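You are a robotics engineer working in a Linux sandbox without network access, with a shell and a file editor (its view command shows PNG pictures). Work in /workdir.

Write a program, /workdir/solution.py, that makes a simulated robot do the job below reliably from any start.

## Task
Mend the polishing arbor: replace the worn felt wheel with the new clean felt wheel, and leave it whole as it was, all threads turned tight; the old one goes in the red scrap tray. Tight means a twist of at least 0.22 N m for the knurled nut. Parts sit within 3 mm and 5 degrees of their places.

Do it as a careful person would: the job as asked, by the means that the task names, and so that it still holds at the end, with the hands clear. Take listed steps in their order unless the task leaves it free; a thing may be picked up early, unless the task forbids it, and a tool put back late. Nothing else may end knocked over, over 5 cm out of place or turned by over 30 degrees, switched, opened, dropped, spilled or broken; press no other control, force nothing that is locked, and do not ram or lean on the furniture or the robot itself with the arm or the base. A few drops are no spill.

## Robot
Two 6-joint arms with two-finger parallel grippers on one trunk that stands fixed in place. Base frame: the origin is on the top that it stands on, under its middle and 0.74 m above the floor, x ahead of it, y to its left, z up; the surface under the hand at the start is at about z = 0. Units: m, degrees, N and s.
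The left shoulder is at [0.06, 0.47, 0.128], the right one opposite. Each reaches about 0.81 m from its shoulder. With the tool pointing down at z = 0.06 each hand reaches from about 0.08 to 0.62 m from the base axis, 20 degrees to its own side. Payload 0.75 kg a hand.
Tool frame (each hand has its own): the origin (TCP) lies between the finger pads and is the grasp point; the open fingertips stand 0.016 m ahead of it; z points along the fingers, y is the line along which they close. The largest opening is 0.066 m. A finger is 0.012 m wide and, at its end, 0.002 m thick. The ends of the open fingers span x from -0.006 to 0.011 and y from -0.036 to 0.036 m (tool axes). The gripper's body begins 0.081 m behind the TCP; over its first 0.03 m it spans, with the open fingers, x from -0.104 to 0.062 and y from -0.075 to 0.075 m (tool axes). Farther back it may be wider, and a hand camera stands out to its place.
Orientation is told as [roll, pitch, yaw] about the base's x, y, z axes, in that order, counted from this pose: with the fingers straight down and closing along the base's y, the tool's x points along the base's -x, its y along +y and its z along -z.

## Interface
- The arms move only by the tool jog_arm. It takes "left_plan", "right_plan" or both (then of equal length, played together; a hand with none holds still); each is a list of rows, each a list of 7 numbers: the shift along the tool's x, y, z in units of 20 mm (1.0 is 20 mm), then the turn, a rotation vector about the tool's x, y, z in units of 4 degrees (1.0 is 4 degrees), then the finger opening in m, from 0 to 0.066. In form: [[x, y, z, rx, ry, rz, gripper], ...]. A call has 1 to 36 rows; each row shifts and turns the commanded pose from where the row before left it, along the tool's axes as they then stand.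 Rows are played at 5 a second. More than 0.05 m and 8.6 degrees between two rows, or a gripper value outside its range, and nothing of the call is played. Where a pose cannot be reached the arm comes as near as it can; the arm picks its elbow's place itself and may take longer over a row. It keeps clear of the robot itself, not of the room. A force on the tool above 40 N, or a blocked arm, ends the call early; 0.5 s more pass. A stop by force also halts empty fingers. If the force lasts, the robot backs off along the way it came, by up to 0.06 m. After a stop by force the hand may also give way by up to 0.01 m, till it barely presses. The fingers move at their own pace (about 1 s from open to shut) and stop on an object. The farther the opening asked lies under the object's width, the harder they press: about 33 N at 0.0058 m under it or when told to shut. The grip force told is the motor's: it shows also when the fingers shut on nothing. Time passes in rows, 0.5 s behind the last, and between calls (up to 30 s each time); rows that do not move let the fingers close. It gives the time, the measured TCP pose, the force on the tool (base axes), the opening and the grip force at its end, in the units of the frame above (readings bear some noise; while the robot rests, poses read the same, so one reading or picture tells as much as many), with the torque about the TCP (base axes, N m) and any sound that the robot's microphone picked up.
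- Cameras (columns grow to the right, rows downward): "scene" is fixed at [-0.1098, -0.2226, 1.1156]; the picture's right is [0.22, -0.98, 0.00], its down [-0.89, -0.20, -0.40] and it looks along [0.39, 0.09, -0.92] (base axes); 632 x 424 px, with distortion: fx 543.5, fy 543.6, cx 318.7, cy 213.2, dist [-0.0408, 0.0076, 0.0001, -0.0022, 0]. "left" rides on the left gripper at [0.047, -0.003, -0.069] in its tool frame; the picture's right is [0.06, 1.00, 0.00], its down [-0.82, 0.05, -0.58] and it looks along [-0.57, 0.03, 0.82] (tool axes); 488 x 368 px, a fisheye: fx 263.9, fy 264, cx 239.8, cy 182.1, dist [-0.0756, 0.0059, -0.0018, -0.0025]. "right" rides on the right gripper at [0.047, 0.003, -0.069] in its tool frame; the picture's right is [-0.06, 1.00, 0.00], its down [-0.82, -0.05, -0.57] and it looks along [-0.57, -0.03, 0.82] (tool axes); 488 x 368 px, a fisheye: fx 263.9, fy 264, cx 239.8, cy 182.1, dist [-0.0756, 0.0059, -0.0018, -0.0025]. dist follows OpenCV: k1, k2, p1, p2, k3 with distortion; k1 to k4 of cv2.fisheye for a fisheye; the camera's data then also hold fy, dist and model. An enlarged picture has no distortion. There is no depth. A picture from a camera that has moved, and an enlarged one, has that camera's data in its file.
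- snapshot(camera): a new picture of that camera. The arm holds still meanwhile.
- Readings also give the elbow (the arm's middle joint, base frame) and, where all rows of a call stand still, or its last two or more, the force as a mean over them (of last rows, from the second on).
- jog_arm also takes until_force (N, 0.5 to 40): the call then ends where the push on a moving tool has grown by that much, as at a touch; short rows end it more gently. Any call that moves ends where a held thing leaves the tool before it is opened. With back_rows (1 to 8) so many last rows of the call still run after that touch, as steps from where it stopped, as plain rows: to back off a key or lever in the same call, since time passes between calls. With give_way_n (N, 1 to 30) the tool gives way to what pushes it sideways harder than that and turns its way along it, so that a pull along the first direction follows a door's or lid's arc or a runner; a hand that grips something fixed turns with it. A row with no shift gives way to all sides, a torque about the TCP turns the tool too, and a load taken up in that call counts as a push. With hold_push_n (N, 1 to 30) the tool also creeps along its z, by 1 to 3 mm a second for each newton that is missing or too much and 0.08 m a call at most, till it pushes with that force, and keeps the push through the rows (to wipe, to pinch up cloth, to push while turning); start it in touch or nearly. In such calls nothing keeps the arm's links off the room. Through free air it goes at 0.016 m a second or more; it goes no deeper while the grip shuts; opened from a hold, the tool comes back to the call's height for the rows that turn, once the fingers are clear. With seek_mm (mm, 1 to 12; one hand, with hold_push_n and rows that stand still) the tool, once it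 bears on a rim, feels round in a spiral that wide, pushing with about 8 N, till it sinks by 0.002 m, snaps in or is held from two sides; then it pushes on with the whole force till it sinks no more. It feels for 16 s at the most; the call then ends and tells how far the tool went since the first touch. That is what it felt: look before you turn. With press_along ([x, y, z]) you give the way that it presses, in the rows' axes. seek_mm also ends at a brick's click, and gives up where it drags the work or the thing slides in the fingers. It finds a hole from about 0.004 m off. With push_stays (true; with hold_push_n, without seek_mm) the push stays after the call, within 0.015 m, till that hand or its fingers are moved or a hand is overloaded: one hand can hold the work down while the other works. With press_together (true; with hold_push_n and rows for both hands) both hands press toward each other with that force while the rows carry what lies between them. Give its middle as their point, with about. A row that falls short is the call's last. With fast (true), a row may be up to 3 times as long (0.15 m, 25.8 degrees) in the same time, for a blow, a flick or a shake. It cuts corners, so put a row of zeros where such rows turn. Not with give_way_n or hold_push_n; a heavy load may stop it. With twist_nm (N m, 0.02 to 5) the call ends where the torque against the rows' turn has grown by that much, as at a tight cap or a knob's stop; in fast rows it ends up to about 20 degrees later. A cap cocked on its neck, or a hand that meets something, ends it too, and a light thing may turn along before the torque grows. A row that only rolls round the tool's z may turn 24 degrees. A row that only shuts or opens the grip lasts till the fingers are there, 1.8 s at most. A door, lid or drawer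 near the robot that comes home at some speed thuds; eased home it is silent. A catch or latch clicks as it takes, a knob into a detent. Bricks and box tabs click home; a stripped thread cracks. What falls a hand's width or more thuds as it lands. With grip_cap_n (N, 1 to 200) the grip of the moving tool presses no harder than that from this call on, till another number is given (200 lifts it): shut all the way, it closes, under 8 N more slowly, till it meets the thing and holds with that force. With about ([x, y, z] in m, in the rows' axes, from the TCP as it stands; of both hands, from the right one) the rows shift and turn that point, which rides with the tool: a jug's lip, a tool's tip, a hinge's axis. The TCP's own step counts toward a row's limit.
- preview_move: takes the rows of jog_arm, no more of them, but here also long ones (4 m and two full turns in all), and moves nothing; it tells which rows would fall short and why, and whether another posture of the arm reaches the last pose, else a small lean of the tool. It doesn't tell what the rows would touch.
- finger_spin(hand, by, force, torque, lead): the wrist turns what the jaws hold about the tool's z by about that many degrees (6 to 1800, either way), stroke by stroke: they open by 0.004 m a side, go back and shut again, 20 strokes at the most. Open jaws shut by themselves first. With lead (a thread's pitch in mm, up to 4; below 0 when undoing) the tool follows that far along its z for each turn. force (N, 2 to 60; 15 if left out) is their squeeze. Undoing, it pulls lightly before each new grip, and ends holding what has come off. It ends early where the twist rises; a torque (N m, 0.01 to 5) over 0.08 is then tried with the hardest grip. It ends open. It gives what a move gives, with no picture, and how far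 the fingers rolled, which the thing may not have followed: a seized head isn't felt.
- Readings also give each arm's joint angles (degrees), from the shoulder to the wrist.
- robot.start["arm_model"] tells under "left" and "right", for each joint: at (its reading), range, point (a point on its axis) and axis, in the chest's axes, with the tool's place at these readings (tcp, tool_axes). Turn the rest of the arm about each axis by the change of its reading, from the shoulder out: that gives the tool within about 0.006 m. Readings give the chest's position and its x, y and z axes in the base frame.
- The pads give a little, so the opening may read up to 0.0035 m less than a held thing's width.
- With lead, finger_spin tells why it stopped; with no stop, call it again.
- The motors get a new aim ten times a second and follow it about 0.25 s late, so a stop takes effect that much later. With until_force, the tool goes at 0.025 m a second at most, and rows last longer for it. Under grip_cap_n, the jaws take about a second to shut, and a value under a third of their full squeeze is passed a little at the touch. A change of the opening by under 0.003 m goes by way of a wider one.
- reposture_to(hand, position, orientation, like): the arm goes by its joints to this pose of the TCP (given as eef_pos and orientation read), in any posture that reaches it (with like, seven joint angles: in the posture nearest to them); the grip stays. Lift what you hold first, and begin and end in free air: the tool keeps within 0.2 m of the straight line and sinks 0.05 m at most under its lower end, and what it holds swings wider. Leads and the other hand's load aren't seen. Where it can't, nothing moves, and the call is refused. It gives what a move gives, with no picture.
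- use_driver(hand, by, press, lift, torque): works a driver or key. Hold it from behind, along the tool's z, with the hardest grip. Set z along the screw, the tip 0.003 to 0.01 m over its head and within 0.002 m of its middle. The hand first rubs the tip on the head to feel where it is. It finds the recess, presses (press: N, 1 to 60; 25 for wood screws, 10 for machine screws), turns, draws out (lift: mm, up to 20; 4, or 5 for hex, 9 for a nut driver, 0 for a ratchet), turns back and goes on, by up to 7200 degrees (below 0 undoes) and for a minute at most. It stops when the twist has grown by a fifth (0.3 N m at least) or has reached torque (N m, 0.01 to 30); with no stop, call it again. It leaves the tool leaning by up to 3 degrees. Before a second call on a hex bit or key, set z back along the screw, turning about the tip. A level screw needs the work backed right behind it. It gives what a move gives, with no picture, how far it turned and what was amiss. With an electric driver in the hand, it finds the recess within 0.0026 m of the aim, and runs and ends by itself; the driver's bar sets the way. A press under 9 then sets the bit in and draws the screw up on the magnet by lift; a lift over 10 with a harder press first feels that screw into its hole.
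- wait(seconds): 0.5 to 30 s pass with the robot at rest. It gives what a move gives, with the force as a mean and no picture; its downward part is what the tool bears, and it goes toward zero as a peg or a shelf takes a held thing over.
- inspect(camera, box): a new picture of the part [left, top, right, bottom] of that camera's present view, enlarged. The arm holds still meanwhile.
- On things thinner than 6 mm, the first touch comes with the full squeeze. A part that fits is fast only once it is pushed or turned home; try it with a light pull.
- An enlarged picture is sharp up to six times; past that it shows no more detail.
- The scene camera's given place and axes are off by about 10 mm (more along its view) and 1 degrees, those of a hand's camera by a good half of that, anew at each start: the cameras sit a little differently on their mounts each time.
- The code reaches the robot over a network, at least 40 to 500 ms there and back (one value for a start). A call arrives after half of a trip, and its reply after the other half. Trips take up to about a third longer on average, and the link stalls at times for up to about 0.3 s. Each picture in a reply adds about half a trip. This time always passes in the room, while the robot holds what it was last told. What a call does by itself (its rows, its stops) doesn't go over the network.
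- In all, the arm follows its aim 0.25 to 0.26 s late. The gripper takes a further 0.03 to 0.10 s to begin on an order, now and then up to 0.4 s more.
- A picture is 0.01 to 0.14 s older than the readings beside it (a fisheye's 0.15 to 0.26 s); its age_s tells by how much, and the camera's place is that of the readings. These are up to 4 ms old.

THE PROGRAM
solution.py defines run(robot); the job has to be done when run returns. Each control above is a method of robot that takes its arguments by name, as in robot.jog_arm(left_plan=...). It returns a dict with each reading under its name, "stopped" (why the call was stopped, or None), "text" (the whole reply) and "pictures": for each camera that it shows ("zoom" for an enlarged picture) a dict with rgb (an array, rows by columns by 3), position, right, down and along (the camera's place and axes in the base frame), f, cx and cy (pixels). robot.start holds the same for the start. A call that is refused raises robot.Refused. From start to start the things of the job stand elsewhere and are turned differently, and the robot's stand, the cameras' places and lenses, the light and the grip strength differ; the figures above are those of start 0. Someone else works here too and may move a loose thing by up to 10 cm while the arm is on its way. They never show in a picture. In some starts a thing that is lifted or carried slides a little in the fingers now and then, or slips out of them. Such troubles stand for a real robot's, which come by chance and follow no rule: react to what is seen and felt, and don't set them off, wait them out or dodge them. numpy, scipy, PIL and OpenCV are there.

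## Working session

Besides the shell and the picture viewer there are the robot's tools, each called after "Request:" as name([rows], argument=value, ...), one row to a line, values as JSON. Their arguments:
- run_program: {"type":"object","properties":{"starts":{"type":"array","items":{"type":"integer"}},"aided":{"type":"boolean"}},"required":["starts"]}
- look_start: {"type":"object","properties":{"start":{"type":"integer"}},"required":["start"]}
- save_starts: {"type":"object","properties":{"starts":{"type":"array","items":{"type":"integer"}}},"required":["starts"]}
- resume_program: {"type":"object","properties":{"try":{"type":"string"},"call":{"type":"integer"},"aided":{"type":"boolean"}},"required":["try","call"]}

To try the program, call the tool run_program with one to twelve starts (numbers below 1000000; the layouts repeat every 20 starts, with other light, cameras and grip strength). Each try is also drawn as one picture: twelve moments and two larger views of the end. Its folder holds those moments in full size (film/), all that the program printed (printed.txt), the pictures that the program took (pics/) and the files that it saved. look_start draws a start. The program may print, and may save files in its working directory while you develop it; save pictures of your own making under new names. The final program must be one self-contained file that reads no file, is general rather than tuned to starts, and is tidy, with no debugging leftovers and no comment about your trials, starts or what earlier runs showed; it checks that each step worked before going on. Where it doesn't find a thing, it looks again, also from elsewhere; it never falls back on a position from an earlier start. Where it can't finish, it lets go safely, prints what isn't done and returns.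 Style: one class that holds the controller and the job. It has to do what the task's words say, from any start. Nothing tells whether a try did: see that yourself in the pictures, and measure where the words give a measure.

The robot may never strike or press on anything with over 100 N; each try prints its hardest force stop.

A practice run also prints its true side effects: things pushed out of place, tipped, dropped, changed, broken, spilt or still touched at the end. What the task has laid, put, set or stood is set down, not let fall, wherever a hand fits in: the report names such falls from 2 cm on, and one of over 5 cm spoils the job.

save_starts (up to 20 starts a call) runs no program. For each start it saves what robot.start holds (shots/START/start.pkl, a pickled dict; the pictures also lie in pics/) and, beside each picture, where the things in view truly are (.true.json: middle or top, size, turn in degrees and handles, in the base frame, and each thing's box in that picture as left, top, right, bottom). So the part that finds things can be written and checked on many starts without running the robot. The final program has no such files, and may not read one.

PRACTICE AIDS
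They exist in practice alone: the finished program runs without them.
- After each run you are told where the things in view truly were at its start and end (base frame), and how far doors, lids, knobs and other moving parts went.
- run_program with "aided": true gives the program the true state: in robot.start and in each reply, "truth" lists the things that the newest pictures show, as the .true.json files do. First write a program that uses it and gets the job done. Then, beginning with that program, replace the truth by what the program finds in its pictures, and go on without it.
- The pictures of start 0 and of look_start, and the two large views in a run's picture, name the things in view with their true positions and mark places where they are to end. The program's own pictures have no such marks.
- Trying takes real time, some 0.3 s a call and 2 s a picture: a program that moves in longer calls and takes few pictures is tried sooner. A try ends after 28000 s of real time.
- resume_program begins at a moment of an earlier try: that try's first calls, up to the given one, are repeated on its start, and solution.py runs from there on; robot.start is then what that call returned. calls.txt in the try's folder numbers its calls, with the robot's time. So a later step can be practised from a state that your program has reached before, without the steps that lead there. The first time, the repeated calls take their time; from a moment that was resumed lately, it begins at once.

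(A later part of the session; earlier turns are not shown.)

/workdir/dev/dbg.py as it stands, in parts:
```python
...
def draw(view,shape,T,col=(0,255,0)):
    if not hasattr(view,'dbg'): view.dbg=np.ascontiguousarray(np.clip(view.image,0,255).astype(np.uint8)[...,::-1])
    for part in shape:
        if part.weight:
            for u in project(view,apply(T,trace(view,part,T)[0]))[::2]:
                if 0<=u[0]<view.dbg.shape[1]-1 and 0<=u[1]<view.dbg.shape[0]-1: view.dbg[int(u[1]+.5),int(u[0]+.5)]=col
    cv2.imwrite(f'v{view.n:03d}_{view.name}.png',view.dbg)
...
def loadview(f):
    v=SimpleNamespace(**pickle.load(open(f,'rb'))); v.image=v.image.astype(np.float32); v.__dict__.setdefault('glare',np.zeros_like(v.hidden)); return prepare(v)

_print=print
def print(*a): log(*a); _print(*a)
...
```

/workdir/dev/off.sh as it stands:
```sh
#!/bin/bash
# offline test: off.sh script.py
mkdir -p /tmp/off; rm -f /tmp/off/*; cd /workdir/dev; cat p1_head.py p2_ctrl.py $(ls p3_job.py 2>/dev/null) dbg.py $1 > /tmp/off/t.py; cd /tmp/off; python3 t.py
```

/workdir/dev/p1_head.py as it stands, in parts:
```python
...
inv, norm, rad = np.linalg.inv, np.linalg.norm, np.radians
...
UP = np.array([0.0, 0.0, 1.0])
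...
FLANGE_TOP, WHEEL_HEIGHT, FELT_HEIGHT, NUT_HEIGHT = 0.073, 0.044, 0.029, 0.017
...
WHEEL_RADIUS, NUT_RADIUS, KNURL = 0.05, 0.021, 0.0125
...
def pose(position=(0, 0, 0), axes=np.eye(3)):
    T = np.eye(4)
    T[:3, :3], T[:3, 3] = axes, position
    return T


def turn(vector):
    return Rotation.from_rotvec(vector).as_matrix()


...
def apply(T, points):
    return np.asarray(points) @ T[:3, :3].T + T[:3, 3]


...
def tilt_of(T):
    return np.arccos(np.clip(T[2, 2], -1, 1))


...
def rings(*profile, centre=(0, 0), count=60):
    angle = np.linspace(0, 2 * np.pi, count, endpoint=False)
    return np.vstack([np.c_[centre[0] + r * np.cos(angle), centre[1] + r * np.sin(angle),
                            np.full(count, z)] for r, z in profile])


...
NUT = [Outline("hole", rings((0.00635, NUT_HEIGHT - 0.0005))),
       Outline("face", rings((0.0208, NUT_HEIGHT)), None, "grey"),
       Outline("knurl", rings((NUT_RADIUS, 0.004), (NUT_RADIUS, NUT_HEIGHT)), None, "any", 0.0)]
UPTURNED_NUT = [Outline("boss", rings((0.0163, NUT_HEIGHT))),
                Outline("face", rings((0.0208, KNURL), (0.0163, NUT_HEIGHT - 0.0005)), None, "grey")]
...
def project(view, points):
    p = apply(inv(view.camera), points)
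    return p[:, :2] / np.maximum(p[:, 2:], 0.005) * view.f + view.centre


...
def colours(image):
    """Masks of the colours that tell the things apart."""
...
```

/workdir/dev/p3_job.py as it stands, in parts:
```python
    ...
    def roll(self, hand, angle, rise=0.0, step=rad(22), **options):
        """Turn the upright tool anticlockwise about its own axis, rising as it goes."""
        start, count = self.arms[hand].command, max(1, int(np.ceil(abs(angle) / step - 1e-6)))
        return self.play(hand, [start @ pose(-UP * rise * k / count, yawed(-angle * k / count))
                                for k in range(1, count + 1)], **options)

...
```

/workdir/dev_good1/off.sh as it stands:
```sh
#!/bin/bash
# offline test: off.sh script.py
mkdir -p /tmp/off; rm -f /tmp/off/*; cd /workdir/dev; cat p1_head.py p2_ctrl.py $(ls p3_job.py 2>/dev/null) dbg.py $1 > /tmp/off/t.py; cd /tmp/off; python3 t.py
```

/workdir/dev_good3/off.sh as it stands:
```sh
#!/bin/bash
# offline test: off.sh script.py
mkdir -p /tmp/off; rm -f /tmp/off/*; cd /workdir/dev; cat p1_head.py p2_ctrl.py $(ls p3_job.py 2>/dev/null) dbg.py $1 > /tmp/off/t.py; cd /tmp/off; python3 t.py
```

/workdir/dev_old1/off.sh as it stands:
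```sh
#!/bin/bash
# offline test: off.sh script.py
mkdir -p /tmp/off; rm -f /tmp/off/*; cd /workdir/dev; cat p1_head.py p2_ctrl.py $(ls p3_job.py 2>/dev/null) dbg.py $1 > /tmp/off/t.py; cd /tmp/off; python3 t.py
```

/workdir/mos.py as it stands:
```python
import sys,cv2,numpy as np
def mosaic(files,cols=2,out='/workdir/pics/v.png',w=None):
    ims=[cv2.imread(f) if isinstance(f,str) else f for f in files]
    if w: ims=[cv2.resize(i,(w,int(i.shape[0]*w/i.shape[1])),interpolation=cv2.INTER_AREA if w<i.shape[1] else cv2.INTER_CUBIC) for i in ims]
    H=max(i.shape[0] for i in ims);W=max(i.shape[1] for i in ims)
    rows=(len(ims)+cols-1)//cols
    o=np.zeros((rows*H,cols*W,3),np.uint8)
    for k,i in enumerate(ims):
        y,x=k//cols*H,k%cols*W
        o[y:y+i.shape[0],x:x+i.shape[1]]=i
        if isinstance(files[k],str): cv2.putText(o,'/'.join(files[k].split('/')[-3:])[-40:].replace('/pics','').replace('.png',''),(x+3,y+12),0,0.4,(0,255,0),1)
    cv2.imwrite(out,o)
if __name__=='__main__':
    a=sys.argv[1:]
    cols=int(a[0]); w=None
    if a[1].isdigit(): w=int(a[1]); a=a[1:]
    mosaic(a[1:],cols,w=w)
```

View /workdir/pics/v.png

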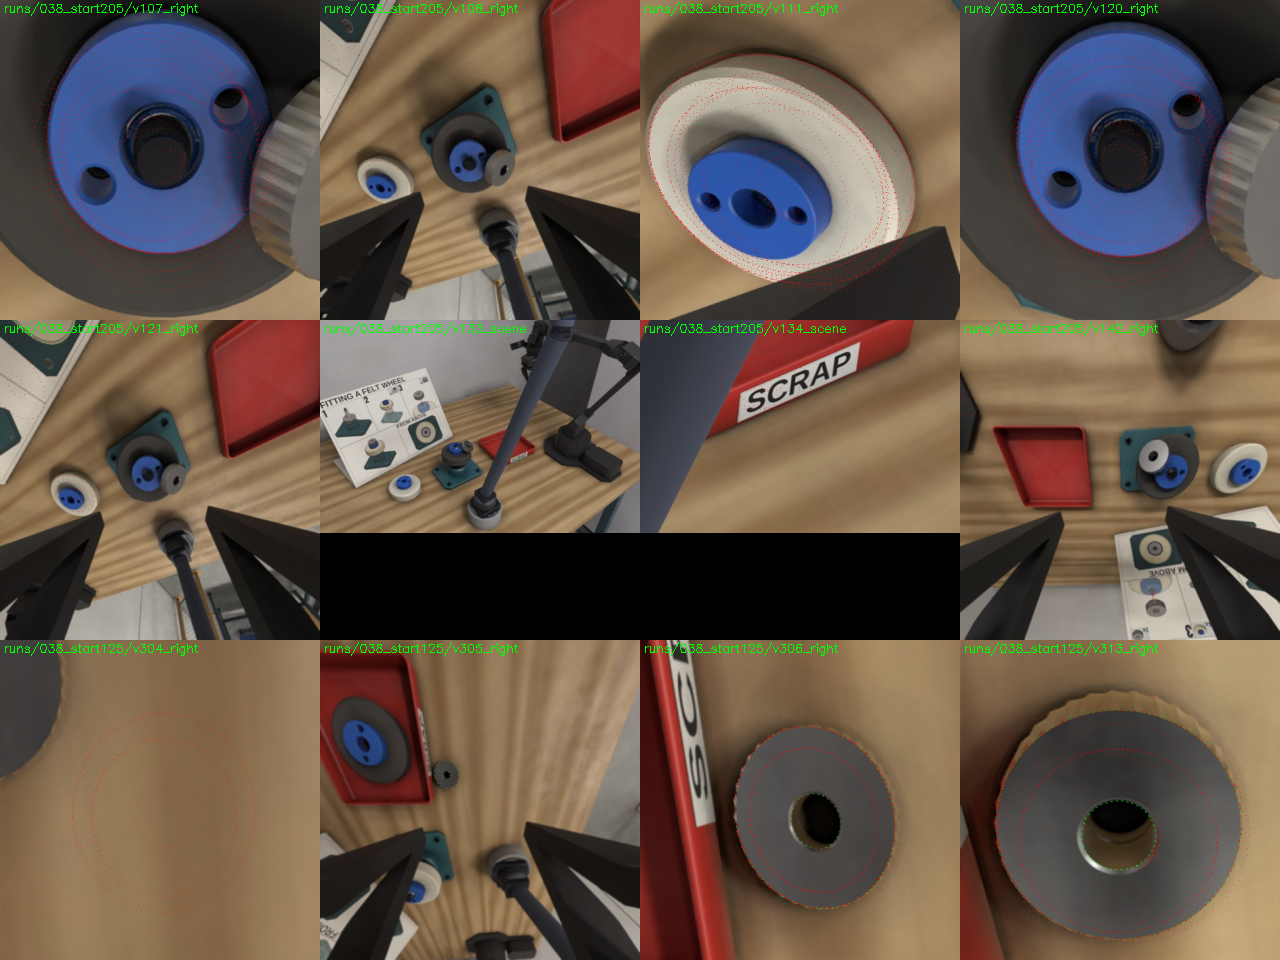

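```bash
cd /workdir && python3 -c "
import cv2; print(cv2.__version__, hasattr(cv2,'ximgproc'))"; cat > dev/t43.py <<'EOF'
import time
D='/workdir/runs/'
CASES=[('031_start124',n,(-0.012,0.208,0.021)) for n in (293,297,301,305,309)]+[('031_start124',n,(0.06,0.135,0.021)) for n in (375,379,383,387,391)]+\
 [('030_start124',n,(-0.013,0.208,0.021)) for n in (292,300)]+[('027_start130',n,(-0.012,-0.213,0.021)) for n in (299,309)]+\
 [('038_start205',n,(0.183,-0.059,0.117)) for n in (108,121,137,142,151,178)]+[('038_start125',305,(0.11,-0.211,0.009))]
TILTS=[turn(rad(t)*np.array([np.cos(a),np.sin(a),0])) for t,k in ((0,1),(15,6),(30,12),(50,16),(70,18),(90,24)) for a in np.linspace(0,2*np.pi,k,endpoint=False)]
def nut_guesses(view,heights=(0.02,0.05,0.125),sig=1.0,c=12.):
    across,down=(cv2.Sobel(view.image,cv2.CV_32F,*d,scale=1/8) for d in ((1,0),(0,1)))
    z=((across+1j*down)**2).sum(axis=2)
    z=z/(abs(z)+c)*~view.hidden
    field=cv2.GaussianBlur(z.real,(0,0),sig)+1j*cv2.GaussianBlur(z.imag,(0,0),sig)
    busy=cv2.GaussianBlur(abs(z),(0,0),3)
    busy=busy-abs(cv2.GaussianBlur(z.real,(0,0),3)+1j*cv2.GaussianBlur(z.imag,(0,0),3))
    seeds=np.argwhere((busy>0.12)[::2,::2]&~view.colours['blue'][::2,::2])[:,::-1]*2
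    rays=np.c_[(seeds-view.centre)/view.f,np.ones(len(seeds))]@view.camera[:3,:3].T
    eye=view.camera[:3,3]; out=[]
    H,W=z.shape
    for h in heights:
        P=eye+rays*((h-eye[2])/np.minimum(rays[:,2:],-1e-3))
        P=P[(P[:,0]>-0.15)&(P[:,0]<0.42)&(abs(P[:,1])<0.55)]
        Pc=apply(inv(view.camera),P).astype(np.float32)
        for R in TILTS:
            keep=((eye-P)@R[:,2])/norm(eye-P,axis=1)>0.2
            if not keep.any(): continue
            for kind,prof in enumerate((((0.0208,0),(0.00635,0)),((0.0163,0),(0.00635,0)))):
                pts=(rings(*prof,count=20)@R.T@view.camera[:3,:3]).astype(np.float32)
                p=Pc[keep,None]+pts
                u=((p[...,0]+1j*p[...,1])/p[...,2]*view.f+complex(*view.centre)).reshape(len(p),2,20)
                t=np.roll(u,1,axis=2)-np.roll(u,-1,axis=2)
                f=field[np.clip(u.imag+.5,0,H-1).astype(int),np.clip(u.real+.5,0,W-1).astype(int)]
                s=-(f*np.conj(t)/t).real.mean(axis=2)
                s=s[:,0]+0.5*s[:,1]+0.5*s.min(axis=1)
                for i in np.argsort(-s)[:3]: out.append((s[i],pose(P[keep][i],R)@pose(-UP*NUT_HEIGHT),kind))
    out.sort(key=lambda x:-x[0]); return out,len(seeds)
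for run,n,true in CASES:
    v=loadview(f'{D}{run}/v{n:03d}.pkl'); t=time.time(); out,ns=nut_guesses(v); t=time.time()-t
    tp=project(v,np.array([true]))[0]; size=0.021*v.f/apply(inv(v.camera),true)[2]
    dist=[norm(project(v,apply(T,[[0,0,.009]]))[0]-tp)/size for _,T,_ in out]
    good=next((i for i,d in enumerate(dist) if d<0.8),None); bad=next((i for i,d in enumerate(dist) if d>1.5),None)
    _print(run,n,v.image.shape,'r %.0f'%size,'seeds',ns,'t %.1f'%t,'good',good,good is not None and ('%.2f'%out[good][0],out[good][2],'tilt %.0f'%np.degrees(tilt_of(out[good][1])),(out[good][1][:3,3]*1e3).round()),'bad',bad,bad is not None and '%.2f'%out[bad][0])
    v.n=n
    for i,col in ((good,(0,255,0)),(bad,(0,0,255))):
        if i is not None: draw(v,[NUT,UPTURNED_NUT][out[i][2]][:2],out[i][1],col)
EOF
dev/off.sh t43.py
```

```text
4.12.0 False
031_start124 293 (488, 488, 3) r 31 seeds 2969 t 2.4 good 1 ('0.84', 0, 'tilt 90', array([ -7., 199.,  20.])) bad 4 0.76
031_start124 297 (488, 488, 3) r 25 seeds 3243 t 2.1 good 4 ('0.76', 1, 'tilt 90', array([ -6., 201.,  20.])) bad 1 0.77
031_start124 301 (488, 488, 3) r 25 seeds 2006 t 2.0 good 30 ('0.68', 1, 'tilt 90', array([-24., 194.,  20.])) bad 0 0.91
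031_start124 305 (488, 488, 3) r 26 seeds 2377 t 2.2 good 1 ('1.03', 1, 'tilt 70', array([-15., 196.,  14.])) bad 0 1.07
031_start124 309 (488, 488, 3) r 26 seeds 1674 t 2.1 good 22 ('0.73', 1, 'tilt 50', array([-17., 197.,   9.])) bad 6 0.77
031_start124 375 (488, 488, 3) r 31 seeds 3062 t 2.6 good 2 ('0.94', 1, 'tilt 70', array([ 64., 144.,  14.])) bad 1 0.97
031_start124 379 (488, 488, 3) r 25 seeds 3303 t 2.0 good 0 ('1.07', 1, 'tilt 90', array([ 60., 144.,  20.])) bad 8 0.83
031_start124 383 (488, 488, 3) r 25 seeds 2787 t 2.5 good 427 ('0.59', 1, 'tilt 70', array([ 59., 146.,  44.])) bad 0 1.03
031_start124 387 (488, 488, 3) r 26 seeds 2516 t 2.1 good 10 ('0.98', 1, 'tilt 70', array([ 49., 138.,  14.])) bad 0 1.10
031_start124 391 (488, 488, 3) r 26 seeds 1914 t 2.0 good 0 ('1.10', 0, 'tilt 90', array([ 82., 141.,  20.])) bad 8 0.91
030_start124 292 (488, 488, 3) r 32 seeds 3265 t 3.1 good 0 ('1.08', 0, 'tilt 90', array([-20., 200.,  20.])) bad 13 0.77
030_start124 300 (488, 488, 3) r 26 seeds 3467 t 2.8 good 0 ('0.96', 0, 'tilt 90', array([-19., 198.,  20.])) bad 2 0.91
027_start130 299 (488, 488, 3) r 35 seeds 3612 t 3.5 good 2 ('0.92', 0, 'tilt 90', array([ -28., -211.,   20.])) bad 0 0.95
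027_start130 309 (488, 488, 3) r 28 seeds 4030 t 3.6 good 3 ('0.80', 0, 'tilt 50', array([ -27., -211.,    9.])) bad 0 0.84
038_start205 108 (488, 488, 3) r 26 seeds 6268 t 6.9 good 149 ('0.91', 1, 'tilt 30', array([182., -56., 110.])) bad 0 1.31
038_start205 121 (488, 488, 3) r 21 seeds 6472 t 6.4 good 5 ('1.10', 0, 'tilt 70', array([166., -71., 119.])) bad 0 1.19
038_start205 137 (488, 488, 3) r 23 seeds 8038 t 5.6 good 1074 ('0.56', 1, 'tilt 50', array([ 202., -136.,    9.])) bad 0 1.50
038_start205 142 (488, 488, 3) r 22 seeds 6494 t 7.2 good 0 ('1.76', 0, 'tilt 30', array([180., -57., 110.])) bad 10 1.55
038_start205 151 (488, 488, 3) r 23 seeds 3665 t 5.0 good 1223 ('0.45', 0, 'tilt 70', array([202.,  47.,  14.])) bad 0 1.10
038_start205 178 (488, 488, 3) r 21 seeds 6550 t 6.1 good 0 ('1.72', 0, 'tilt 15', array([173., -66., 109.])) bad 15 1.50
038_start125 305 (488, 488, 3) r 18 seeds 5934 t 8.3 good 0 ('1.53', 0, 'tilt 15', array([ 104., -218.,    4.])) bad 41 1.31
```

```bash
cd /workdir && python3 mos.py 4 320 /tmp/off/v297_left.png /tmp/off/v301_left.png /tmp/off/v305_left.png /tmp/off/v383_left.png /tmp/off/v387_left.png /tmp/off/v299_right.png /tmp/off/v108_right.png /tmp/off/v121_right.png /tmp/off/v137_left.png /tmp/off/v142_right.png /tmp/off/v151_right.png /tmp/off/v178_right.png
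```

```text
(no output)
```

View /workdir/pics/v.png

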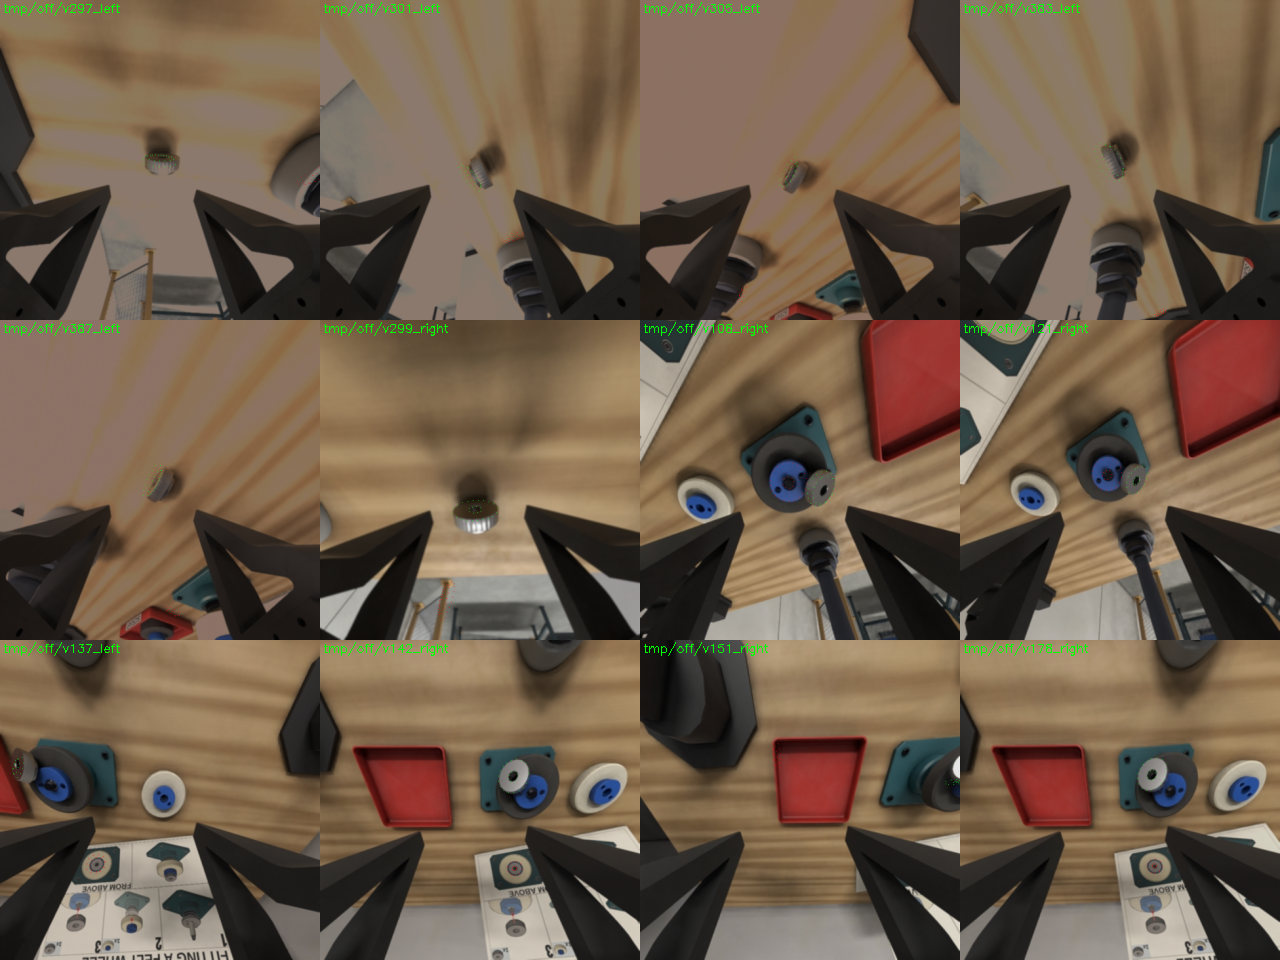

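```bash
cd /workdir && cat > dev/t44.py <<'EOF'
import time
D='/workdir/runs/'
X=(1,0,0); F=np.array([-0.6,-0.8,0])*0.5+UP*0.866
CASES=[('031_start124',n,(-0.006,0.2,0.021),X) for n in (293,297,301,305,309)]+[('031_start124',n,(0.066,0.141,0.021),X) for n in (375,379,383,387,391)]+\
 [('030_start124',n,(-0.012,0.2,0.021),X) for n in (292,300)]+[('027_start130',n,(-0.018,-0.211,0.021),X) for n in (299,309)]+\
 [('038_start205',n,(0.178,-0.062,0.117),F) for n in (108,121,137,142,178)]+[('038_start125',305,(0.11,-0.214,0.009),UP)]
TILTS=[turn(rad(t)*np.array([np.cos(a),np.sin(a),0])) for t,k in ((0,1),(15,6),(30,12),(45,16),(65,18),(90,30)) for a in np.linspace(0,2*np.pi,k,endpoint=False)]
def nut_guesses(view,heights=(0.02,0.05,0.125),sig=0.8,c=12.):
    across,down=(cv2.Sobel(view.image,cv2.CV_32F,*d,scale=1/8) for d in ((1,0),(0,1)))
    z=((across+1j*down)**2).sum(axis=2)
    z=z/(abs(z)+c)*~view.hidden
    blur=lambda z,s: cv2.GaussianBlur(z.real,(0,0),s)+1j*cv2.GaussianBlur(z.imag,(0,0),s)
    field=blur(z,sig)
    busy=cv2.GaussianBlur(abs(z),(0,0),3)-abs(blur(z,3))
    blue=cv2.blur((view.colours['blue']|view.colours['teal']|view.colours['red']).astype(np.float32),(25,25))
    seeds=np.argwhere(((busy>0.1)&(blue<0.3))[::2,::2])[:,::-1]*2
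    rays=np.c_[(seeds-view.centre)/view.f,np.ones(len(seeds))]@view.camera[:3,:3].T
    eye=view.camera[:3,3]; out=[]
    H,W=z.shape
    for h in heights:
        P=eye+rays*((h-eye[2])/np.minimum(rays[:,2:],-1e-3))
        P=P[(P[:,0]>-0.15)&(P[:,0]<0.42)&(abs(P[:,1])<0.55)]
        Pc=apply(inv(view.camera),P).astype(np.float32)
        for R in TILTS:
            keep=((eye-P)@R[:,2])/norm(eye-P,axis=1)>0.25
            if not keep.any(): continue
            for kind,prof in enumerate((((0.0208,0),(0.00635,0),(0.021,-KNURL)),((0.0163,0),(0.00635,0),(0.021,-NUT_HEIGHT)))):
                pts=(rings(*prof,count=20)@R.T@view.camera[:3,:3]).astype(np.float32)
                p=Pc[keep,None]+pts
                u=((p[...,0]+1j*p[...,1])/p[...,2]*view.f+complex(*view.centre)).reshape(len(p),3,20)
                t=np.roll(u,1,axis=2)-np.roll(u,-1,axis=2)
                f=field[np.clip(u.imag+.5,0,H-1).astype(int),np.clip(u.real+.5,0,W-1).astype(int)]
                s=-(f*np.conj(t)/t).real
                side=(rings((1,0),count=20)@R.T)@(eye-P[keep]).T>0
                s=np.c_[s[:,0].mean(axis=1),s[:,1].mean(axis=1),(s[:,2]*side.T).sum(axis=1)/10]
                s=s@[1,0.6,0.8]+0.6*s.min(axis=1)
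                for i in np.argsort(-s)[:3]: out.append((s[i],pose(P[keep][i],R)@pose(-UP*NUT_HEIGHT),kind))
    out.sort(key=lambda x:-x[0]); return out,len(seeds)
for run,n,true,ax in CASES:
    v=loadview(f'{D}{run}/v{n:03d}.pkl'); t=time.time(); out,ns=nut_guesses(v); t=time.time()-t
    tp=project(v,np.array([true]))[0]; size=0.021*v.f/apply(inv(v.camera),true)[2]
    dist=[norm(project(v,apply(T,[[0,0,.009]]))[0]-tp)/size for _,T,_ in out]
    good=next((i for i,d in enumerate(dist) if d<1.2),None); bad=next((i for i,d in enumerate(dist) if d>1.5),None)
    T=out[good][1]
    _print(run[:3],n,'t %.1f'%t,'good',good,'%.2f'%out[good][0],out[good][2],'tilt %.0f'%np.degrees(tilt_of(T)),'axis err %.0f'%np.degrees(np.arccos(abs(T[:3,2]@ax))),(T[:3,3]*1e3).round(),'bad',bad,bad is not None and ('%.2f'%out[bad][0],(out[bad][1][:3,3]*1e3).round()))
EOF
dev/off.sh t44.py
```

```text
031 293 t 5.1 good 0 1.28 0 tilt 90 axis err 6 [ -7. 198.  20.] bad 27 ('0.81', array([ 25., 206.,   5.]))
031 297 t 4.4 good 5 1.00 0 tilt 30 axis err 60 [ 10. 196.   5.] bad 1 ('1.05', array([ 21., 199.,   4.]))
031 301 t 3.4 good 1 1.25 0 tilt 15 axis err 90 [ 18. 204.  34.] bad 11 ('1.12', array([ 31., 206.,  13.]))
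031 305 t 3.6 good 6 1.16 1 tilt 65 axis err 27 [ 20. 201.  13.] bad 0 ('1.26', array([329.,  -9.,  33.]))
031 309 t 2.9 good 0 1.71 1 tilt 90 axis err 6 [ 13. 199.  20.] bad 57 ('1.10', array([409., 171.,  34.]))
031 375 t 4.4 good 0 1.34 1 tilt 30 axis err 64 [ 86. 146.   5.] bad 70 ('1.04', array([-152.,  149.,   50.]))
031 379 t 4.6 good 0 1.47 1 tilt 45 axis err 45 [ 93. 144.   8.] bad 14 ('1.19', array([-101.,  190.,  125.]))
031 383 t 6.8 good 0 1.29 1 tilt 65 axis err 27 [ 96. 149.  13.] bad 5 ('1.15', array([-41., -21.,   5.]))
031 387 t 3.6 good 1 1.27 0 tilt 30 axis err 60 [ 85. 145.   5.] bad 0 ('1.30', array([365., -46.,   4.]))
031 391 t 3.4 good 0 1.60 0 tilt 90 axis err 6 [ 82. 140.  20.] bad 21 ('1.13', array([377.,  -4.,   4.]))
030 292 t 4.1 good 0 1.56 0 tilt 90 axis err 6 [-20. 198.  20.] bad 82 ('0.87', array([-154.,  209.,   50.]))
030 300 t 5.0 good 0 1.38 0 tilt 90 axis err 6 [-19. 198.  20.] bad 8 ('1.13', array([-144.,  250.,  125.]))
027 299 t 6.9 good 0 1.54 0 tilt 90 axis err 6 [ -28. -212.   20.] bad 42 ('1.00', array([-143., -136.,    8.]))
027 309 t 7.3 good 0 1.39 0 tilt 15 axis err 90 [  -1. -213.    4.] bad 25 ('1.24', array([ -90., -166.,  118.]))
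038 108 t 13.6 good 0 1.89 0 tilt 45 axis err 16 [186. -55. 113.] bad 3 ('1.45', array([-152.,   -4.,  125.]))
038 121 t 12.9 good 0 1.79 0 tilt 45 axis err 16 [187. -54. 113.] bad 19 ('1.33', array([269., 157.,  13.]))
038 137 t 12.1 good 400 1.09 1 tilt 30 axis err 3 [ 189. -107.   35.] bad 0 ('2.06', array([367.,  27., 118.]))
038 142 t 13.7 good 0 2.68 0 tilt 30 axis err 3 [180. -57. 110.] bad 1 ('2.50', array([428.,  -4.,  38.]))
038 178 t 10.9 good 0 2.62 0 tilt 30 axis err 3 [181. -57. 110.] bad 1 ('2.46', array([431.,  -5.,  43.]))
038 305 t 13.6 good 0 2.35 0 tilt 0 axis err 0 [ 108. -216.    3.] bad 176 ('1.33', array([ 144., -296.,   20.]))
```

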